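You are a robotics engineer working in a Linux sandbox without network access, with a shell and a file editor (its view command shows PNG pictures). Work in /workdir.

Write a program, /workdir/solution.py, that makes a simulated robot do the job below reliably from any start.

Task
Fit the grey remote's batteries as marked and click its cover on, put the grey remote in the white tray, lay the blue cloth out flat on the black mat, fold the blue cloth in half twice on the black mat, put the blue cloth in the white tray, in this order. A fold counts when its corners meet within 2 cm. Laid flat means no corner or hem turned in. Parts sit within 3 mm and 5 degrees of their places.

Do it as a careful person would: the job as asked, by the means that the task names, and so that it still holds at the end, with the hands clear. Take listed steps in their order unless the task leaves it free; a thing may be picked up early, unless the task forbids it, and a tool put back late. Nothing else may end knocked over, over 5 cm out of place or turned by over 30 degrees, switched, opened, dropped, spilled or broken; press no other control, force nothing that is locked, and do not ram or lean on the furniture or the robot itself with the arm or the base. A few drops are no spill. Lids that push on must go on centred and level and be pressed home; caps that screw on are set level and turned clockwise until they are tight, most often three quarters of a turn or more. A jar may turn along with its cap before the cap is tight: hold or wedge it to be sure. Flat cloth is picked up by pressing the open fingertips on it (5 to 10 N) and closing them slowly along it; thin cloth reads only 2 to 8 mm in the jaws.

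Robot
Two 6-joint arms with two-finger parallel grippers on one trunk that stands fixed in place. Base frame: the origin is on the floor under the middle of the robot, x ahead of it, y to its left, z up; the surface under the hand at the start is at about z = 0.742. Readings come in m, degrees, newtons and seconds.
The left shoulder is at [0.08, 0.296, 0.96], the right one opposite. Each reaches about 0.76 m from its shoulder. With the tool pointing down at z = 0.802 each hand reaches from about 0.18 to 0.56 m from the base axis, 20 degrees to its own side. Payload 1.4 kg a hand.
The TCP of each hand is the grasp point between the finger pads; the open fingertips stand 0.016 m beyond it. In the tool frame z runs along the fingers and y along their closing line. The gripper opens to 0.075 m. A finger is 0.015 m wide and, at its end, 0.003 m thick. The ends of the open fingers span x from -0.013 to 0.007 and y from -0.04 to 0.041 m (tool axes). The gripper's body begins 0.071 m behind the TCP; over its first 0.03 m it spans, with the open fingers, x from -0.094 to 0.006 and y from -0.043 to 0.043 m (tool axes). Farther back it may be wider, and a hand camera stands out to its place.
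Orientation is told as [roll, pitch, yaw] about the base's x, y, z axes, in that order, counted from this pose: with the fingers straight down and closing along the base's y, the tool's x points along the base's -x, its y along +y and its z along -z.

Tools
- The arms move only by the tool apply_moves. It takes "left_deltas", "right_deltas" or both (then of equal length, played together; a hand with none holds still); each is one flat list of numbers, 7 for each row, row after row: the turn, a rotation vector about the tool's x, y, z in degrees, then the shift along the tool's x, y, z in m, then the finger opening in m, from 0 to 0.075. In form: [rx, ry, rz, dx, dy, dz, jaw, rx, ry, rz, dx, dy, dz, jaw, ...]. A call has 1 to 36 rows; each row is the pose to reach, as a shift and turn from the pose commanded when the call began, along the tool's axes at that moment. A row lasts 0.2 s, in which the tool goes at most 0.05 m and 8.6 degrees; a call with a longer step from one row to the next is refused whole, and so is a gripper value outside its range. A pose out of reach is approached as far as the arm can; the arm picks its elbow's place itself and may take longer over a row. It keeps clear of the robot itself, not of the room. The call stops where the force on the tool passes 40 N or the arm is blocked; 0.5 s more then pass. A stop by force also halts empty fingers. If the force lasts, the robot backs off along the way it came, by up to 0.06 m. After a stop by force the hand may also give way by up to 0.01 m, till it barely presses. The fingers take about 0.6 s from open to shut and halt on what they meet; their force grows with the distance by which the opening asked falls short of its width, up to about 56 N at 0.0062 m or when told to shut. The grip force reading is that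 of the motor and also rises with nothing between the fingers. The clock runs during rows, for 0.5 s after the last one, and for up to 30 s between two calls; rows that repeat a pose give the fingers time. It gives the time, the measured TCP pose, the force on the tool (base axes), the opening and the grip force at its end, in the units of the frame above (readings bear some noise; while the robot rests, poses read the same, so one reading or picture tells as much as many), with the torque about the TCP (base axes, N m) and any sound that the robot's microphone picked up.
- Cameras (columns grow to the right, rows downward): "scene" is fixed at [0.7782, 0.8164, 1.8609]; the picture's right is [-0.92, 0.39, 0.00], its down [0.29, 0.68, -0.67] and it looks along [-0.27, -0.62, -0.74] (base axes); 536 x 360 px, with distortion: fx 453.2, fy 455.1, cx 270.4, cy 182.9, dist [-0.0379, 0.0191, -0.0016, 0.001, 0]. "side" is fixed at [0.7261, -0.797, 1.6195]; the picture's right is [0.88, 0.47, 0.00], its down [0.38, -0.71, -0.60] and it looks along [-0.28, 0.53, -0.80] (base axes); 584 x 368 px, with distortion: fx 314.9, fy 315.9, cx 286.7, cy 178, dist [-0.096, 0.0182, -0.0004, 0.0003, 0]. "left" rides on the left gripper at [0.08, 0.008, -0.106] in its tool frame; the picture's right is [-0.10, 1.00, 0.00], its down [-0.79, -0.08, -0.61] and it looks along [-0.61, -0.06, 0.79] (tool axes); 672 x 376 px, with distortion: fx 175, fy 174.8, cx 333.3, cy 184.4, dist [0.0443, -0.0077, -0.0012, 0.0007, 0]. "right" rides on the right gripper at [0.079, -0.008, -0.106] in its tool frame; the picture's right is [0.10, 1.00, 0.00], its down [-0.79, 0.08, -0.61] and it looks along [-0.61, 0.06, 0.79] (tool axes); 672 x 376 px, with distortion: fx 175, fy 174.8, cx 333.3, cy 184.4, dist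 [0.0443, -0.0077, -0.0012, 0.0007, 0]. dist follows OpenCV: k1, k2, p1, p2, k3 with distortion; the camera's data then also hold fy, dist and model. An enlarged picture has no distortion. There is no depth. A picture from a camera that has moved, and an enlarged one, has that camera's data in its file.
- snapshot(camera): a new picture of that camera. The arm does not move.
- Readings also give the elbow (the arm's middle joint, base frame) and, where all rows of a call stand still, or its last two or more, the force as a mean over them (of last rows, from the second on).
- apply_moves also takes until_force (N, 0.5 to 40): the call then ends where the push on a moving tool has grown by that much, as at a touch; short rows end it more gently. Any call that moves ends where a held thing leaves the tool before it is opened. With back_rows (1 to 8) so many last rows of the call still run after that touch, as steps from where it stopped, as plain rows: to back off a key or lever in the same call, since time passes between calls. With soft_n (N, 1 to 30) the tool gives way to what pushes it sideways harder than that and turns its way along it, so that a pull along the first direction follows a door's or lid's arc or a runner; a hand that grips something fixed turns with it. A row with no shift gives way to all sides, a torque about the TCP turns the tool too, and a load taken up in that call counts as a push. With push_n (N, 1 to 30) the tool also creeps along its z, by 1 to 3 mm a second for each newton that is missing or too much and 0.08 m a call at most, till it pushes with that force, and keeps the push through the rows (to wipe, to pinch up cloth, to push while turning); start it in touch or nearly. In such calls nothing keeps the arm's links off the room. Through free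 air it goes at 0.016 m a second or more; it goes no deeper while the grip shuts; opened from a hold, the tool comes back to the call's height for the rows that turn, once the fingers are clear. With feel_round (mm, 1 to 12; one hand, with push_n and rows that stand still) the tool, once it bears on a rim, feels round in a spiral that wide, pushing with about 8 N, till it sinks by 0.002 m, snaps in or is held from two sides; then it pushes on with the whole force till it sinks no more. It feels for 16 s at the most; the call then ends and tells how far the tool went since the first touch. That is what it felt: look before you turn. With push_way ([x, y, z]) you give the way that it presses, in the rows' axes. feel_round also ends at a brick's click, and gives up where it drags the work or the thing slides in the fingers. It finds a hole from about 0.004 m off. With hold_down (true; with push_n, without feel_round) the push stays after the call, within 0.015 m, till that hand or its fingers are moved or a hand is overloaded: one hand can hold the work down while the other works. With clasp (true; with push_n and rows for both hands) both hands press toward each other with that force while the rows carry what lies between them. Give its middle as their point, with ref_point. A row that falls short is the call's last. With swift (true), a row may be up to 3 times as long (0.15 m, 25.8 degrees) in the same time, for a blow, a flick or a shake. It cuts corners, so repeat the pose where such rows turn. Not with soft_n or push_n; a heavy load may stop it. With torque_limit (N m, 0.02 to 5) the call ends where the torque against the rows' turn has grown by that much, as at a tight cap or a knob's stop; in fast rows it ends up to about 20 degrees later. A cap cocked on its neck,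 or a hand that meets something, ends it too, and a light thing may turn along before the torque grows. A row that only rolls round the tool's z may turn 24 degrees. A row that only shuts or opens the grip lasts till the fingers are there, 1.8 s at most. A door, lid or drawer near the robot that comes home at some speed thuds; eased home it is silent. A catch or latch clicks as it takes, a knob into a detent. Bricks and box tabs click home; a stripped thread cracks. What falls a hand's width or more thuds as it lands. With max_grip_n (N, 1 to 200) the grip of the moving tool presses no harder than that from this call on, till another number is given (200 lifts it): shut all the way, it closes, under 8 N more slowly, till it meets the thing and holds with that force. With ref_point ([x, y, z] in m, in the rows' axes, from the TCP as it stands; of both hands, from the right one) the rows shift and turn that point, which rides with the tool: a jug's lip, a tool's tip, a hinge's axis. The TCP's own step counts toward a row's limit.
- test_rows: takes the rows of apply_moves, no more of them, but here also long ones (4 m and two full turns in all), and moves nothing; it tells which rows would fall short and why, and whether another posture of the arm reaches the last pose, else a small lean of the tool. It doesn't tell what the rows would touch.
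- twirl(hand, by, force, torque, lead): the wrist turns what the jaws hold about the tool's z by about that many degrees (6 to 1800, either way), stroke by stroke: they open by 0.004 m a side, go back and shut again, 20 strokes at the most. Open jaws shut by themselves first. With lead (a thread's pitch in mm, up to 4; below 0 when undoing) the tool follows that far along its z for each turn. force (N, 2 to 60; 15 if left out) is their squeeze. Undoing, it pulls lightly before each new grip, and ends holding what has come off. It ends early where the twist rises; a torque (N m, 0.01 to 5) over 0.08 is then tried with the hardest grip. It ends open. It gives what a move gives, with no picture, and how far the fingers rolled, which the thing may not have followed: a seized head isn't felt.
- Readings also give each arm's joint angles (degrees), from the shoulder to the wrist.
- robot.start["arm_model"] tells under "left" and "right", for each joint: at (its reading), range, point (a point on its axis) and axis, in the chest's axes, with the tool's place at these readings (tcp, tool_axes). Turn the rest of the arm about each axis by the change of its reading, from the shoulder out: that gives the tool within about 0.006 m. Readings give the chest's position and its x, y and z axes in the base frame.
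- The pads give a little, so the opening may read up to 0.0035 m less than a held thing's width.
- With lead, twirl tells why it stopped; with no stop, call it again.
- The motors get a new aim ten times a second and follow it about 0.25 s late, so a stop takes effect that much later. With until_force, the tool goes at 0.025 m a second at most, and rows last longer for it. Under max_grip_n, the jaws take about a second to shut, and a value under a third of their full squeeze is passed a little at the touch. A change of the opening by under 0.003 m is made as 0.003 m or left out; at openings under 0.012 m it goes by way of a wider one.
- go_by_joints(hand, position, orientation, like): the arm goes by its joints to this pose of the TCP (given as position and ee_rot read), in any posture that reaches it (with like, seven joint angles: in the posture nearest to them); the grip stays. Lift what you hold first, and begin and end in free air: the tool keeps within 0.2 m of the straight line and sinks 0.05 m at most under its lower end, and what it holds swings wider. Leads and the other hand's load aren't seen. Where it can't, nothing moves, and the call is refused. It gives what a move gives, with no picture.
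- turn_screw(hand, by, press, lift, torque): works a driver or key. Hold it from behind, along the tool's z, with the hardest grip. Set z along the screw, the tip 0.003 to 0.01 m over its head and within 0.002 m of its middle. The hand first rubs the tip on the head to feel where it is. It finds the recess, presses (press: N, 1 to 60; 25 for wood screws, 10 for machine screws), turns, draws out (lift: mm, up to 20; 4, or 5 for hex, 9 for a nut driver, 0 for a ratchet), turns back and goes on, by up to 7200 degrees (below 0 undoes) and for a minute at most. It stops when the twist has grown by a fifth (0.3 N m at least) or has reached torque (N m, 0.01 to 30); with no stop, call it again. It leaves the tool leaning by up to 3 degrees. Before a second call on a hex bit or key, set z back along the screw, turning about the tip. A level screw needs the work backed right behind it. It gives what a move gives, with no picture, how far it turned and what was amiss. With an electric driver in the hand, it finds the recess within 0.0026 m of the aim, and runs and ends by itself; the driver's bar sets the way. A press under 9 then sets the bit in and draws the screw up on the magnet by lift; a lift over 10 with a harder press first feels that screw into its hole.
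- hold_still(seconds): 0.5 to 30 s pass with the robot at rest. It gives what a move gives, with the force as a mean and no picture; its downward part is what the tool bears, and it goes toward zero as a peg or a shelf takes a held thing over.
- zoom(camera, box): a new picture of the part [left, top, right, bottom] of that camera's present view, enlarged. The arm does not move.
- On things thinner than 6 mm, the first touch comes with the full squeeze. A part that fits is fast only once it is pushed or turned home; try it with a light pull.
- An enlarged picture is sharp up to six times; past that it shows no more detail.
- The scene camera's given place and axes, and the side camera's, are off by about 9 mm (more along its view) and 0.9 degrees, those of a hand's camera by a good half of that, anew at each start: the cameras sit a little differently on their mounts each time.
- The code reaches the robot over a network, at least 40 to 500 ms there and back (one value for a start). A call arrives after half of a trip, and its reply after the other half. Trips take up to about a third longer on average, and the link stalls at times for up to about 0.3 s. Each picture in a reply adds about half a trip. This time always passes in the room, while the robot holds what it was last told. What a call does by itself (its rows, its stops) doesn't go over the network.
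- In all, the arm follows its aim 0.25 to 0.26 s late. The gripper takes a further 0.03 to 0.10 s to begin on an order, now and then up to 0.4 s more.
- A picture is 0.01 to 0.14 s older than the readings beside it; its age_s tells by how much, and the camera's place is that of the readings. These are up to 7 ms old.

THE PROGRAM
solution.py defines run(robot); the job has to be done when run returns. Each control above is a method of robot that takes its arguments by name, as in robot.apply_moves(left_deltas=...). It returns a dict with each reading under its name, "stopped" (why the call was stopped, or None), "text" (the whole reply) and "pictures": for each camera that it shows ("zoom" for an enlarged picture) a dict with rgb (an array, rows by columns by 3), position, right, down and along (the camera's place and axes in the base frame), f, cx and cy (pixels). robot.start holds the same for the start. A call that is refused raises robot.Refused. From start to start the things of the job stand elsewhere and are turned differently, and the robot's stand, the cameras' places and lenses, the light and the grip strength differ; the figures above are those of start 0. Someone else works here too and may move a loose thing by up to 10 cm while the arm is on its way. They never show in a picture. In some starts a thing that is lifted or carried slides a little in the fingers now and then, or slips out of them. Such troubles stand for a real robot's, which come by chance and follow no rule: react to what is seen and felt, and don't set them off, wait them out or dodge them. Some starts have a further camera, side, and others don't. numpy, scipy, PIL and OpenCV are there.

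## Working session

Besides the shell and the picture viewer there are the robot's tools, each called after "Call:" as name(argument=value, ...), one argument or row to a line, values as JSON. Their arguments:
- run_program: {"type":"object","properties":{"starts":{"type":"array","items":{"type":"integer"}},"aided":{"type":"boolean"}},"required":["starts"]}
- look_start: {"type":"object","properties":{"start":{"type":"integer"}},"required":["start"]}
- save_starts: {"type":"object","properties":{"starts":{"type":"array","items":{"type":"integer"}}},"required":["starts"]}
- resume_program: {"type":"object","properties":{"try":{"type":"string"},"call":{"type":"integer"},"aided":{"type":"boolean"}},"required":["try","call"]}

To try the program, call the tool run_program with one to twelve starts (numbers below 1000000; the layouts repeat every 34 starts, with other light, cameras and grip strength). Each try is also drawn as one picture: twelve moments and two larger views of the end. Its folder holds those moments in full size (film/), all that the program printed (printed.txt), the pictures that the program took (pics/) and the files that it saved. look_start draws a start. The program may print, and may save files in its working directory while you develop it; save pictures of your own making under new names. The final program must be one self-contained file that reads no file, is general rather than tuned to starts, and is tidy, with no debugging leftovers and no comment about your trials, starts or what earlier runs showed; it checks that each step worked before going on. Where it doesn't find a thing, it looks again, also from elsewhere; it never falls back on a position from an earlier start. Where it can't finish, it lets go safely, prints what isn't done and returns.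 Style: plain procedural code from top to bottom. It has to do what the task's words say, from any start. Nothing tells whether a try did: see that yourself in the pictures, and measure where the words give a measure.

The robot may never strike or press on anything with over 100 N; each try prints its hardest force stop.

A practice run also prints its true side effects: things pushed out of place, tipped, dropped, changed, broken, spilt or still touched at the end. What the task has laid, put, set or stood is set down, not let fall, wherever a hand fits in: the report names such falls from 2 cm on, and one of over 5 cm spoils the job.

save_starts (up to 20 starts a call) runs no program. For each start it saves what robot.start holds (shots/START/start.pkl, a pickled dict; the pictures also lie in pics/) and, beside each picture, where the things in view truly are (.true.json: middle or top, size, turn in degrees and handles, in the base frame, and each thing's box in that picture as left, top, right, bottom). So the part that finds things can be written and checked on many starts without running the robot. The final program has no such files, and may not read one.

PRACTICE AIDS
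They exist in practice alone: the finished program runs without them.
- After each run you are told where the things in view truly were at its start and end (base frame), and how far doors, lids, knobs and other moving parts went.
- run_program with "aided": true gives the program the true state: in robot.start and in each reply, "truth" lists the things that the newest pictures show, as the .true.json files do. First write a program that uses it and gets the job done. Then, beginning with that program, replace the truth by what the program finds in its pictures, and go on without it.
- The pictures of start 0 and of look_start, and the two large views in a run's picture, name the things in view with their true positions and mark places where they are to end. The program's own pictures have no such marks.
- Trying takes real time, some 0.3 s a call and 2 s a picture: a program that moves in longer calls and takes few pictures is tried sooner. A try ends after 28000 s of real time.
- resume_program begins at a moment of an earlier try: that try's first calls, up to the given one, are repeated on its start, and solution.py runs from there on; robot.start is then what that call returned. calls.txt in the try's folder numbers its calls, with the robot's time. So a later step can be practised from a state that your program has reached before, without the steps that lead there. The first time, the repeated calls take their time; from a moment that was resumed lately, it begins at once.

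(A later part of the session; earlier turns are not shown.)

View /workdir/view/a.png

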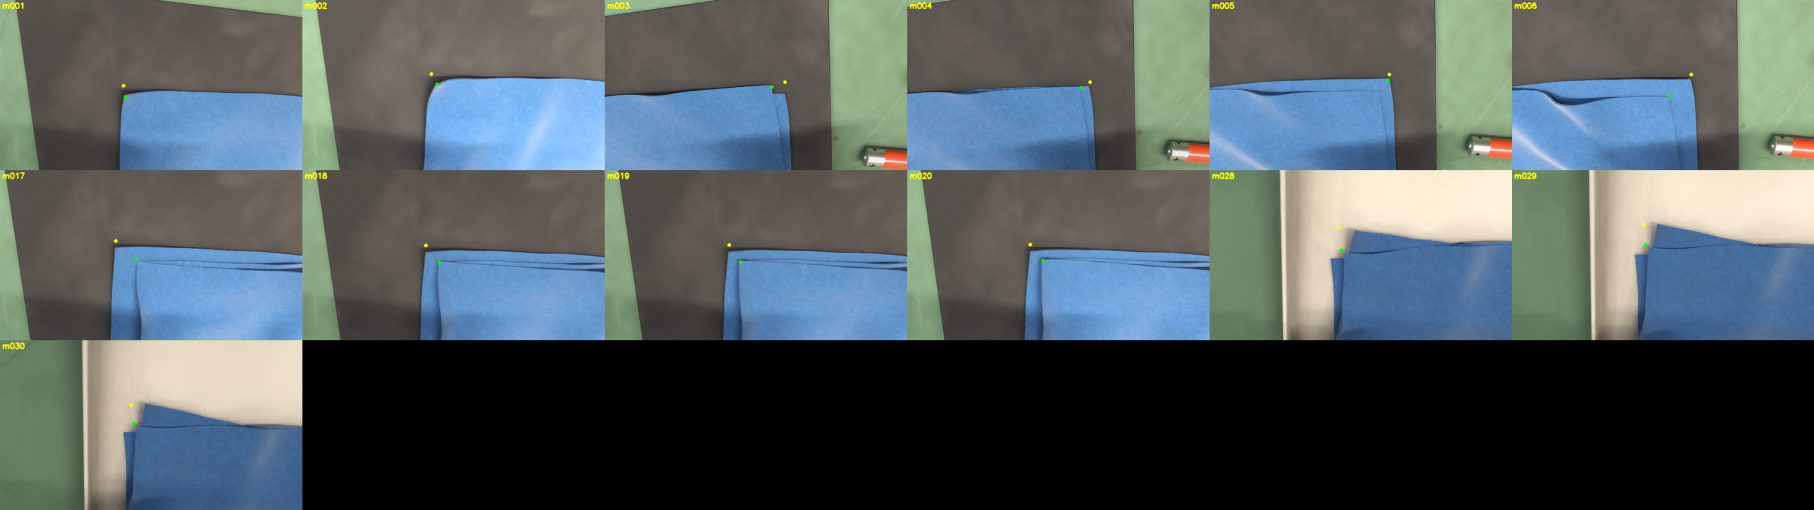

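```bash
cd /workdir; ls src dev; wc -l src/*.py
```

```text
dev:
b.sh
c0.py
c1.py
cal0.pkl
cal1.pkl
cal1.py
cal2.pkl
cal2.py
cal3.py
calls.py
cl.py
dbg.py
e1.py
e10.py
e11.py
e12.py
e13.py
e14.py
e15.py
e16.py
e2.py
e3.py
e4.py
e5.py
e6.py
e7.py
e8.py
e9.py
full.py
fv.py
g.py
hd.py
kin.py
l.sh
l1.sh
l2.sh
l3.py
lib0.py
ll.sh
m.py
mm.sh
mont.py
off.py
old2_70_hold.txt
old2_80_cloth.txt
old_70_hold.txt
p.py
queue.txt
reach.py
src_1200
src_1330
src_1400
src_1540
src_1700
src_1905
sub.py
summ.py
sv.py
t.py
t10.py
t11.py
t12.py
t13.py
t14.py
t15.py
t16.py
t17.py
t18.py
t19.py
t2.py
t20.py
t21.py
t22.py
t3.py
t4.py
t5.py
t6.py
t7.py
t8.py
t9.py
v.sh
x.py
x1.py
x2_midline.py

src:
10_arm.py
20_motion.py
30_camera.py
40_parts.py
50_remote.py
60_see.py
70_hold.py
75_spread.py
80_cloth.py
90_run.py
   249 src/10_arm.py
   252 src/20_motion.py
   313 src/30_camera.py
   236 src/40_parts.py
   622 src/50_remote.py
   181 src/60_see.py
   307 src/70_hold.py
   202 src/75_spread.py
   157 src/80_cloth.py
    58 src/90_run.py
  2577 total
```

```bash
cd /workdir; cat src/70_hold.py src/80_cloth.py src/90_run.py
```

```text
# ---------------------------------------------------------------- handling the cloth

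OUTSIDE = 0.009  # to scoop up a hem, one fingertip comes down this far outside it and the other on the cloth
LAYER = 0.001  # the height that each further layer adds under a fingertip
LENGTH = 0.285  # the cloth hangs this far down from two hands that hold its hem


def tips_of(pose):
    return carry(pose, [0, 0, TIP])


def swung(pose, tilt):
    """A pose turned about its fingertips, so that they point along `tilt` by as many degrees more as it is long."""
    return shift(tips_of(pose)) @ twist(np.cross(tilt, Z)) @ shift(-tips_of(pose)) @ pose


def reaching(hand, pose, margin=2):
    """A pose swung outward as far as the arm's reach demands."""
    out = unit(at_height(tips_of(pose) - SHOULDER[hand], 0))
    enough = next((lean for lean in range(0, 121, 8) if room(hand, swung(pose, lean * out)) > margin), 0)
    options = (swung(pose, lean * out) for lean in range(max(enough - 7, 0), enough + 1))
    return next((option for option in options if room(hand, option) > margin), pose)


def leaning(hand, point, yaw, tilt=np.zeros(3)):
    """The pose with the fingertips at a point, as near to this yaw and tilt as the arm can."""
    azimuth = heading(point - SHOULDER[hand])
    return reaching(hand, swung(by_tips(tool(point, azimuth + np.clip(wrap(yaw - azimuth), -100, 100))), tilt), 5)


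def arms_apart(poses):
    return apart(*(np.vstack(balls(hand, joints_for(hand, pose))) for hand, pose in poses.items()))


def pinch_pose(hand, point, yaw):
    """The most upright pose of this yaw with both fingertips on the table about a point; None if there is none."""
    if abs(wrap(yaw - heading(point - SHOULDER[hand]))) < 110:
        for lean in sorted(range(-20, 55, 5), key=abs):
            pose = by_tips(tool(at_height(point, MAT_Z) + 0.007 * abs(np.sin(np.radians(lean))) * (Z + way(yaw)), yaw, lean))
            if reachable(hand, pose, 5):
                return pose
    return None


def scoop_at(corner, yaw, depth=0.031, opening=0.04, layers=1):
    """A way to take a corner: the fingers close along `inward`, on a line that passes `depth` behind its tip."""
    inward = way(yaw + 90) * np.copysign(1, way(yaw + 90) @ corner.inward)
    return SimpleNamespace(tip=corner.tip, behind=corner.inward, yaw=yaw, inward=inward, depth=depth, opening=opening, layers=layers)


def scoop_pose(hand, points, scoop):
    through = scoop.tip + scoop.depth * scoop.behind
    ahead, aside = (points - through) @ scoop.inward, (points - through) @ way(scoop.yaw)
    hem = ahead[(np.abs(aside) < 0.009) & (ahead > -scoop.depth - 0.015)].min(initial=0)
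    return pinch_pose(hand, through + (hem - OUTSIDE + scoop.opening / 2) * scoop.inward, scoop.yaw)


def check_holds(done):
    if min(gap(hand) for hand in S.holds) < 0.0008:
        raise Failed("the cloth slipped out of the fingers")
    if not done:
        raise Failed("an arm was stopped while it led the cloth")


def nip(hand, pose, opening, inward=np.zeros(3), layers=1):
    """Press the open fingertips on the table, close them slowly along it and lift what they have caught a little.

    The finger on the side `inward` pins the layers where it is, and the hand rolls so that the other one stays down
    on the table and takes them all along. Returns where the fingertips met, or None if they are empty."""
    def closed_to(jaw, up=0.0):
        roll = np.degrees(np.arctan(LAYER * (layers - 1) / max(jaw + 0.003, 0.025)))
        return reaching(hand, shift(inward * (opening - jaw) / 2 + up * Z) @ swung(pose, roll * inward))

    glide(hand, closed_to(opening, 0.06), opening)
    go(hand, closed_to(opening, 0.012), step=0.012, pause=1)
    settle(hand, closed_to(opening, 0.012), 0.002, 2, 0.004)
    if np.linalg.norm((tips_of(now(hand)) - tips_of(pose))[:2]) > 0.012:
        raise Failed(f"the {hand} hand cannot get at the cloth")
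    go(hand, closed_to(opening, -0.003), step=0.005, pause=1); peek(hand)
    press(hand, 8)
    push = bearing(hand, S.link[hand], 4.5 * inward - 8 * Z) - joints_for(hand, closed_to(opening)); drifts = []; origin = place(now(hand)) - place(closed_to(opening))
    for jaw in (*np.arange(opening - 0.006, 0.011, -0.006), 0.006, 0):
        play({hand: [joints_for(hand, closed_to(jaw)) + push]}, {hand: jaw}, max_grip_n=200); drifts.append(round((place(now(hand)) - origin - place(closed_to(gap(hand)))) @ inward * 1000))
    grip(hand, 0, max_grip_n=45); off = (place(now(hand)) - place(closed_to(0))) * 1000
    met = tips_of(now(hand))
    press(hand, 0)
    go(hand, closed_to(0, 0.012), step=0.006)
    resync(hand); peek(hand); DBG('  nip', hand, opening, 'gap', gap(hand), 'in %.0f up %.0f' % (off @ inward, off[2]), drifts)
    return met if gap(hand) > 0.0008 else None


def above(hand, pose, subject, height=0.075):
    """A pose above a pinch from which the camera also sees the point `subject`."""
    backward = unit(at_height(pose[:3, 0], 0))
    return reaching(hand, shift(height * Z + max((subject - tips_of(pose)) @ backward - 0.012, 0) * backward) @ pose)


def look_at_corner(hand, pose, tip, inward, leeway, reach=0.05, jaw=None):
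    """Look closely at a corner from above a pose. Returns its tip and the cloth's points about it."""
    rise(hand, MAT_Z + 0.07)
    travel(hand, above(hand, pose, tip), jaw, pause=1)
    points = blue_near(hand, tip, reach)
    found = tip_of(points[np.linalg.norm(points - tip, axis=1) < 0.05], tip, inward); PEEK[0] and mark(LAST[0], [tip, found])
    if np.linalg.norm(found - tip) > leeway:
        raise Failed("the cloth has moved")
    return found, points


def take(hand, cloth, scoop, leeway=0.035):
    """Scoop up a corner, after a close look at where it lies by now. Returns how wide a hem the fingers hold."""
    points = cloth.points
    for _ in range(3):
        pose = scoop_pose(hand, points, scoop)
        if pose is None:
            break
        scoop.tip, points = look_at_corner(hand, pose, scoop.tip, scoop.behind, leeway, 0.04 + scoop.depth, scoop.opening)
        pose = scoop_pose(hand, points, scoop)
        met = None if pose is None else nip(hand, pose, scoop.opening, scoop.inward, scoop.layers)
        if met is not None:
            S.holds.append(hand)
            return (met - tips_of(pose)) @ scoop.inward + scoop.opening / 2 - OUTSIDE
        scoop.opening, scoop.depth, leeway = min(scoop.opening + 0.01, OPEN), scoop.depth + 0.004, 0.04
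    raise Failed("the cloth could not be pinched")


def station(point, height, facing, span=0.0, roll=0.0):
    """Where the cloth is held up: across the way `facing`, with the hands `span` apart and their tips swung that way by `roll`."""
    return np.r_[at_height(point, MAT_Z + height), facing, span, roll]


def hold_poses(row, hands):
    """The poses of the holding hands at a station. Two hands lean away from each other when they are close."""
    middle, facing, span, roll = row[:3], *row[3:]
    poses = {}
    for hand in hands:
        across = SIDE[hand] * way(facing + 90) * (len(hands) - 1)
        yaw = facing + 90 * SIDE[hand] * (1 if len(hands) == 1 else -1)
        for less in np.arange(roll, -1, -4):
            poses[hand] = leaning(hand, middle + across * span / 2, yaw, less * way(facing) - across * np.interp(span, (0.12, 0.27), (42, 0)))
            if reachable(hand, poses[hand], clear=0.019):
                break
    return poses


def start_leading(height, least_x=0.0):
    """Bring the holding hands into their carrying attitudes, at a height above where they stand."""
    tips = np.array([fingertips(hand) for hand in HANDS if hand in S.holds])
    facing = heading(tips[0] - tips[-1]) - 90 if len(tips) > 1 else heading(aim(S.holds[0])[:3, 1]) - 90 - 90 * SIDE[S.holds[0]]
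    S.station = station(np.maximum(tips.mean(0), [least_x, -1, 0]), height, wrap(facing), 0.95 * np.linalg.norm(tips[0] - tips[-1]))
    done = follow(together({hand: swing(hand, pose, step=0.02) for hand, pose in hold_poses(S.station, S.holds).items()}))
    check_holds(done)


def lead(*stations, step=0.025, pause=0):
    """Lead the held cloth through stations."""
    paths, start = {hand: [] for hand in S.holds}, S.station
    for goal in stations:
        goal = np.r_[goal[:3], start[3] + wrap(goal[3] - start[3]), goal[4:]]
        count = int(np.linalg.norm((goal - start) * [1, 1, 1, 0.004, 1, 0.002]) / step) + 1
        for row in np.linspace(start, goal, count + 1)[1:]:
            for hand, pose in hold_poses(row, S.holds).items():
                paths[hand] += track(hand, [pose])
        start = goal
    S.station = start
    check_holds(follow(paths, pause=pause))


def measured_span():
    return np.linalg.norm(tips_of(now("left")) - tips_of(now("right")))


def stretch():
    """Draw the hands apart till the cloth holds them back, and return the span at which it is just taut."""
    for span in np.arange(S.station[4] + 0.015, 0.43, 0.018):
        lead(np.r_[S.station[:4], span, 0], pause=1)
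        if measured_span() < span - 0.012:
            break
    DBG('   span', round(measured_span(), 3))
    return measured_span() - 0.004


def let_go(backward=1):
    """Open the fingers a little and draw them off, away from the cloth, so that the hem unrolls."""
    back = -backward * way(S.station[3])
    ways = [hold_poses(np.r_[S.station[:3] + far * back + up * Z, S.station[3:5], part * S.station[5]], S.holds)
            for far, up, part in ((0.015, 0.012, 1), (0.02, 0.06, 0.5))]
    hands, S.holds = S.holds, []
    play({hand: [S.command[hand]] * 2 for hand in hands}, {hand: max(gap(hand) + 0.012, 0.016) for hand in hands})
    follow(together({hand: swing(hand, *(poses[hand] for poses in ways), step=0.012) for hand in hands}))


def give_up_holds():
    """After a mishap: lower what is still held onto the mat, let go and lift the hands clear."""
    S.holds = [hand for hand in S.holds if gap(hand) > 0.0008]
    try:
        height = max([fingertips(hand)[2] - MAT_Z for hand in S.holds], default=0)
        if height > 0.04:
            for hand in set(HANDS) - set(S.holds):
                rise(hand, 0.9)
                park(hand)
            start_leading(height)
            lead(station(work_middle(), height, *S.station[3:5]), station(work_middle(), 0.03, *S.station[3:5]))
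    except Failed as trouble:
        print(trouble)
    S.holds = []
    play({hand: [S.command[hand]] * 2 for hand in HANDS}, {hand: 0.04 for hand in HANDS})
    for hand in sorted(HANDS, key=lambda hand: -fingertips(hand)[2]):
        rise(hand, 0.8)


def splay(hand, pose):
    """Flatten the ridge that a pinch has left: press on either side of it and open the fingers."""
    glide_or_fail(hand, shift(0, 0, 0.05) @ pose, shift(0, 0, 0.015) @ pose, jaw=0.03, step=0.012, pause=1)
    glide_or_fail(hand, pose, step=0.005, pause=1)
    press(hand, 7)
    play({hand: [S.command[hand]] * 10}, {hand: np.linspace(0.03, OPEN, 10)})
    unpin(hand)


def slanted(hand, point, height, lean=45):
    """A pose in which the hand leans back toward its shoulder, out of the other one's way."""
    out = heading(point - SHOULDER[hand])
    return leaning(hand, at_height(point, MAT_Z + height), out, lean * way(out))


def glide_or_fail(hand, *poses, **options):
    if not go(hand, *poses, **options):
        raise Failed(f"the {hand} hand was stopped on the cloth")


def pin(hand, point):
    """Hold the cloth down with the closed fingertips."""
    rise(hand, MAT_Z + 0.06)
    glide(hand, slanted(hand, point, 0.06), 0)
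    glide_or_fail(hand, slanted(hand, point, 0.001), step=0.008, pause=1)
    if not press(hand, 10):
        press(hand, 7)


def unpin(hand, height=0.08):
    press(hand, 0)
    rise(hand, MAT_Z + height)


def stroking(hand, point, along, depth=0.003):
    """The pose in which the closed fingertips bear lightly on a point, broadside to the way `along`."""
    azimuth = heading(point - SHOULDER[hand])
    return leaning(hand, at_height(point, MAT_Z - depth), azimuth + wrap(heading(along) + 90 - azimuth, 180))


def touch_down(hand, pose):
    glide(hand, reaching(hand, shift(0, 0, 0.045) @ pose), 0)
    glide_or_fail(hand, shift(0, 0, 0.017) @ pose, step=0.012)
    glide_or_fail(hand, pose, step=0.005, pause=1)


def stroke(hand, start, end):
    """Draw the closed fingertips over the cloth, from one pose on the mat to another."""
    touch_down(hand, start)
    glide_or_fail(hand, end, step=0.007)
    glide_or_fail(hand, shift(0, 0, 0.012) @ end, step=0.003)
    rise(hand, MAT_Z + 0.05)


def slide_top(hand, point, by):
    """Take the uppermost layer along under the closed fingertips."""
    touch_down(hand, stroking(hand, point, by, 0.007))
    goal = tips_of(now(hand)) + by
    for _ in range(5):
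        rest_of_way = at_height(goal - tips_of(now(hand)), 0)
        if rest_of_way @ unit(by) < 0.0015:
            break
        glide_or_fail(hand, shift(rest_of_way + 0.003 * unit(by)) @ aim(hand), step=0.003, pause=1)
    DBG('  slid', hand, np.round(by[:2] * 1000), 'rest', np.round((goal - tips_of(now(hand)))[:2] * 1000))
    unpin(hand, 0.05); tc('slid')


def see_top(hand, corner, ways):
    """Look at a corner whose hems run the two `ways`, the first away from the robot.

    Returns the uppermost layer's tip, and how far the layers below stick out beyond it against each way."""
    rise(hand, MAT_Z + 0.05)
    glide(hand, leaning(hand, at_height(corner + 0.055 * ways[0], MAT_Z + 0.05), heading(ways[0])), OPEN, pause=2)
    view = look_closely(hand, square(corner + 0.015 * ways.sum(0), 0.048))
    sides = ways, ways[::-1]
    corner = sum(edge_near(view, corner + 0.03 * along, inward) - 0.03 * along for inward, along in sides) - corner
    tip = top_tip(view, corner, ways); keep_top(view, corner, ways, tip)
    if tip is None:
        return corner, np.zeros(2)
    return tip, np.array([(tip - edge_near(view, tip + 0.007 * along, inward, 0.004)) @ inward for inward, along in sides])


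def dress(hand, corner, ways, wanted, bound=None, slides=3):
    """Slide the upper layers of a corner till those below stick out by `wanted`. Returns the outermost corner, and what is still amiss.

    Layers that are hidden are taken to end at the point `bound`, if there is one."""
    for slide in range(slides + 1):
        tip, inset = see_top(hand, corner, ways)
        corner = tip - np.maximum(inset, 0) @ ways
        overhang = 0.001 if bound is None or slide else np.clip(ways @ (bound - tip), 0.001, 0.02)
        miss = np.where(inset < 0.0025, -overhang, inset) - wanted; DBG('  miss', hand, np.round(inset * 1000), np.round(miss * 1000))
        if np.abs(miss).max() < 0.0035 or slide == slides:
            break
        slide_top(hand, tip + np.where(miss < 0, 0.04, 0.024) @ ways, -np.clip(miss, -0.025, 0.025) @ ways)
    rise(hand, MAT_Z + 0.09)
    return corner, np.abs(miss).max()

# ---------------------------------------------------------------- folding and stowing the cloth

def near_corners(cloth):
    """The cloth's near left and near right corner, and the way across the edge between them, into the cloth."""
    left, right = four_corners(cloth)[1][:2]
    inward = np.cross(Z, unit(right - left))
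    return [SimpleNamespace(tip=tip, inward=unit(inward + unit(other - tip))) for tip, other in ((left, right), (right, left))], inward


def pinch_midline(hand, near, far, facing):
    """Pinch up a ridge at the middle of a side hem. What the hem lacks in length lies in wrinkles at the end that was laid last."""
    ahead, inward = way(facing), way(facing - 90 * SIDE[hand])
    travel(hand, leaning(hand, at_height((near + far) / 2, MAT_Z + 0.075), heading(inward)), OPEN, pause=2)
    view = look(hand)
    near, far = edge_near(view, near + 0.03 * inward, ahead), edge_near(view, far + 0.03 * inward, -ahead)
    lacking = max(CLOTH - np.linalg.norm(far - near), 0)
    middle = edge_near(view, (near + far) / 2 - 0.03 * inward - 0.4 * lacking * S.laid_toward * ahead, inward); mark(view, [near, far, middle]); DBG('  lacking', round(lacking * 1000), S.laid_toward)
    pose = pinch_pose(hand, middle + 0.013 * inward, heading(inward))
    if pose is None or nip(hand, pose, 0.04) is None:
        raise Failed("the cloth could not be pinched")
    S.holds.append(hand)


def fold_once(cloth):
    """Lift the cloth by its midline, so that it hangs doubled, and lay it down with the hems trailing toward the robot."""
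    corners = flaws(cloth)[0]
    facing = heading(corners[0] + corners[3] - corners[1] - corners[2]) - 90
    pinch_midline("left", corners[0], corners[3], facing)
    pinch_midline("right", corners[1], corners[2], facing); tc('taken')
    left, right = (fingertips(hand) for hand in HANDS)
    span = np.linalg.norm(left - right)
    S.station = station((left + right) / 2, 0.012, heading(left - right) - 90, span)
    hems = work_middle()
    hems[0] = max(S.mat[0, 3] - 0.17, 0.335)
    lead(S.station + [0, 0, 0.16, 0, 0, 0], station(hems - 0.045 * X, 0.17, 0, span), step=0.018, pause=2); tc('hung')
    lead(*(station(hems + along * X, height, 0, span) for along, height in
           ((-0.045, 0.148), (-0.015, 0.118), (0.03, 0.11), (0.08, 0.08), (0.12, 0.03), (0.135, 0.01))), step=0.014, pause=1); tc('placed')
    let_go(-1); tc('off')


def square_up(cloth):
    """Make the lower corners of the once folded cloth stick out a little. Returns the right one, and the way toward the fold."""
    corners, dressed = flaws(cloth)[0], {}
    facing = heading(corners[0] - corners[1]) - 90
    for hand, corner, fold, wanted in (("right", corners[1], corners[2], (0.005, 0.005)), ("left", corners[0], corners[3], (0.004, 0.008))):
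        ways = np.array([way(facing), way(facing - 90 * SIDE[hand])])
        park(OTHER[hand])
        dressed[hand], miss = dress(hand, corner, ways, wanted, corner + (2 * (fold - corner) @ ways[0] - CLOTH) * ways[0])
        if miss > 0.012:
            raise Failed("the corners of the first fold do not meet")
    return dressed["left"], dressed["right"], way(facing)


def left_behind(point, half):
    """Whether a layer still lies about a point from which the right hand has lifted the cloth."""
    steps = np.linspace(-half, half, 11)
    grid = point + box_corners(steps, steps, [0])
    views = [look_closely(name, square(point, 0.05)) for name in (*S.fixed, "right")]; mark(views[-1], [point])
    maps = blue_maps(views, grid); DBG('  behind', np.round((maps > BLUE).mean(1), 2), np.round(np.isfinite(maps).mean(1), 2)); tc('lifted')
    return (~(maps < BLUE).any(0) & (maps > BLUE).any(0)).mean() > 0.3


def fold_again(cloth):
    """Scoop up both layers by the near left corner and turn the left half over like a page."""
    left, target, inward = square_up(cloth)
    across = np.cross(inward, Z)
    park("left")
    scoop = scoop_at(SimpleNamespace(tip=left, inward=unit(inward + across)), heading(inward), P.d2, P.o2, 2)
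    hem = take("right", cloth, scoop, 0.025); tc('taken')
    start, facing = fingertips("right"), heading(-across)

    def spot(ahead, back):
        return target + ahead * inward - back * across

    end = spot((start - scoop.tip) @ inward + P.x2, hem + P.k2); DBG('  hem', round(hem, 3), 'left', np.round(scoop.tip * 1000), 'right', np.round(target * 1000), 'end', np.round(end * 1000))
    S.station = station(start, 0.012, facing)
    arc = [station(start + (end - start) * (1 - np.cos(np.radians(angle))) / 2, 0.014 + 0.1 * np.sin(np.radians(angle)), facing, 0,
                   np.interp(angle, (0, 80, 130, 180), (0, 80, 80, 52))) for angle in np.linspace(0, 180, 15)]
    lead(*arc[1:6], step=0.02, pause=1)
    if left_behind(scoop.tip + 0.025 * scoop.behind, 0.015):
        lead(*arc[4::-1], step=0.02)
        let_go(); tc('back')
        raise Failed("a layer stayed behind")
    lead(*arc[6:], step=0.02, pause=1); tc('placed'); scene(spot(.07, .07), .12)

    # The flap's far end lags behind, so the left hand sweeps it over, and then holds the flap while the right one lets go.
    sweep = [slanted("left", spot(*at), height, 40) for *at, height in
             ((0.06, 0.16, 0.1), (0.06, 0.16, 0.04), *np.linspace((0.075, 0.12, 0.018), (0.145, 0.01, 0.018), 9))]
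    DBG('  apart', [round(arms_apart({'left': p, 'right': aim('right')}) * 1000) for p in sweep], [round(room('left', p)) for p in sweep])
    sweep = list(takewhile(lambda pose: arms_apart({"left": pose, "right": aim("right")}) > P.apart, sweep))
    if len(sweep) < 3:
        raise Failed("the left hand cannot get at the flap")
    travel("left", sweep[0], 0.04)
    go("left", *sweep[1:], step=0.015); tc('swept'); scene(spot(.07, .07), .12)
    anchor = spot(0.055, 0.115)
    pin("left", anchor); tc('pinned')
    let_go(); tc('off'); scene(spot(.07, .07), .12)
    for ahead in (0.035, 0.14, 0.008):
        out = unit(spot(ahead, 0) - anchor)
        stroke("right", *(hold_poses(station(point, -0.002, facing, 0, 35), ["right"])["right"]
                          for point in (anchor + 0.062 * out, spot(ahead, 0) + 0.02 * out))); tc('stroked'); scene(spot(.07, .07), .12)
    unpin("left")
    park("left")
    dress("right", target, np.array([inward, -across]), (0.005, 0.005), target)


def astride(points, tip, inward):
    """The point farthest behind a corner's tip about which the open fingers come down on either side of the cloth."""
    across = np.cross(Z, inward)
    for depth in np.arange(0.034, 0.013, -0.002):
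        lane = (points[np.abs((points - tip) @ inward - depth) < 0.008] - tip) @ across
        if len(lane) and np.ptp(lane) < OPEN - 0.008:
            return tip + depth * inward + (lane.min() + lane.max()) / 2 * across
    raise Failed("the corners do not lie together")


def stow_cloth(cloth):
    """Pinch the folded cloth's four corners all at once, hang it up by them and lay it into the tray beside the remote."""
    def held(point, height, lean=0):
        return leaning("right", at_height(point, MAT_Z + height), diagonal, lean * way(diagonal))

    scene(cloth.middle, .12); park("left")
    (_, corner), inward = near_corners(cloth)
    diagonal = heading(corner.inward)
    tip, points = look_at_corner("right", held(corner.tip + 0.024 * corner.inward, 0), corner.tip, corner.inward, 0.02, 0.07, OPEN)
    pose = pinch_pose("right", astride(points, tip, corner.inward), diagonal)
    if pose is None or nip("right", pose, OPEN) is None:
        raise Failed("the folded cloth could not be pinched")
    S.holds = ["right"]
    start = fingertips("right"); tc('taken')
    depth = (start - tip) @ corner.inward; DBG('  depth', round(depth * 1000))
    check_holds(go("right", held(start + 0.02 * corner.inward, 0.05), held(start + 0.045 * corner.inward, 0.09), step=0.015, pause=1))
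    if left_behind(tip + 0.018 * corner.inward, 0.008):
        check_holds(go("right", held(start + 0.02 * corner.inward, 0.05), held(start, 0.012), step=0.012, pause=1))
        raise Failed("a layer stayed behind")
    check_holds(go("right", held(cloth.middle, 0.24), step=0.02)); scene(at_height(cloth.middle, .87))
    length = CLOTH / np.sqrt(2) - depth
    for _ in range(3):
        tray = S.place["tray"]
        diagonal = 45 + wrap(yaw_of(tray), 180)
        end = carry(tray, [-0.033 * np.sign(carry(inv(tray), place(S.place["remote"]))[0]), 0, 0]) - (length - depth) / 2 * way(diagonal) + 0.006 * Y
        check_holds(follow({"right": swing("right", held(end + length * way(diagonal), 0.24))}, pause=2))
        if not tray_has_moved():
            break
    check_holds(go("right", held(end + length * way(diagonal), length + 0.01), held(end + 0.04 * way(diagonal), 0.075, 15),
                   held(end, 0.014), step=0.012, pause=1)); tc('placed')
    S.holds = []
    grip("right", 0.03, pause=2)
    glide_or_fail("right", held(end, 0.06), step=0.012); tc('off')
    splay("right", held(end + 0.026 * way(diagonal), -0.001)); tc('splayed')
    dress("right", end - depth * way(diagonal), np.array([way(diagonal - 45), way(diagonal + 45)]), (0.004, 0.004), slides=2); tc('dressed')
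    overlook_tray(S.place["tray"]); scene(end + .08 * way(diagonal), .14)
    cloth = footprint(look_over(-1)); DBG('  in tray', cloth and np.round(np.abs(carry(inv(S.place["tray"]), cloth.rim)[:, :2]).max(0) * 1000), cloth and round(cloth.area, 2))
    if cloth is None or (np.abs(carry(inv(S.place["tray"]), cloth.rim)[:, :2]) > np.add(THINGS["tray"].half, 0.004)).any():
        raise Failed("the cloth does not lie in the tray")


# ---------------------------------------------------------------- the job

def do_cloth():
    """Spread, fold and stow the cloth. Its outline tells after each move how far the job has really come."""
    S.slack, S.dice, S.wary, S.laid_toward = 0.009, np.random.default_rng(0), 0, 0
    forget_spreading()
    folds, repeats, upset = -1, 0, False
    for _ in range(P.n):
        try:
            if upset:
                upset = False
                give_up_holds()
            cloth, before = survey(), folds; tc('  now')
            folds = next((times for times in (folds + 1, folds) if 0 <= times <= 2 and is_folded(cloth, times)), -1)
            repeats = repeats + 1 if folds == before >= 0 else 0
            PEEK[0] = folds >= 0; folds != before and save_state('fold%d_%d' % (folds, S.robot.calls))
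            if folds < 0 or repeats > 2:
                folds = -1
                spread_further(cloth)
            else:
                forget_spreading()
                (fold_once, fold_again, stow_cloth)[folds](cloth)
                if folds == 2:
                    return
        except MISHAPS as trouble:
            print(f"{trouble}; trying again"); DBG('MISHAP', trouble if isinstance(trouble, Failed) else traceback.format_exc())
            upset = True
    raise Failed("too many mishaps")


def look_round():
    get_bearings(); save_state('cal')
    S.table = table_cells(look_over())


def run(robot):
    begin(robot)
    S.place, S.marks, S.aside, S.filled, S.fallen, S.load, S.holds = {}, {}, {}, [], set(), None, []
    to_do = ["fit the batteries", "click the cover on", "put the remote in the tray", "spread, fold and stow the cloth"]
    try:
        attempt(look_round)
        attempt(read_slots)
        for slot in (1, -1):
            attempt(fit_part, "battery", slot)
        to_do.pop(0)
        attempt(fit_part, "cover", 0)
        to_do.pop(0)
        attempt(stow_remote); PEEK[0] = False; save_state('stowed')
        to_do.pop(0)
        do_cloth(); save_state('end')
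        print("done")
    except MISHAPS as trouble:
        print(f"{trouble}; not done: {', '.join(to_do)}"); DBG('GIVING UP', traceback.format_exc())
        for let_go_safely in (recover, give_up_holds):
            try:
                let_go_safely()
            except MISHAPS as trouble:
                print(trouble)
```

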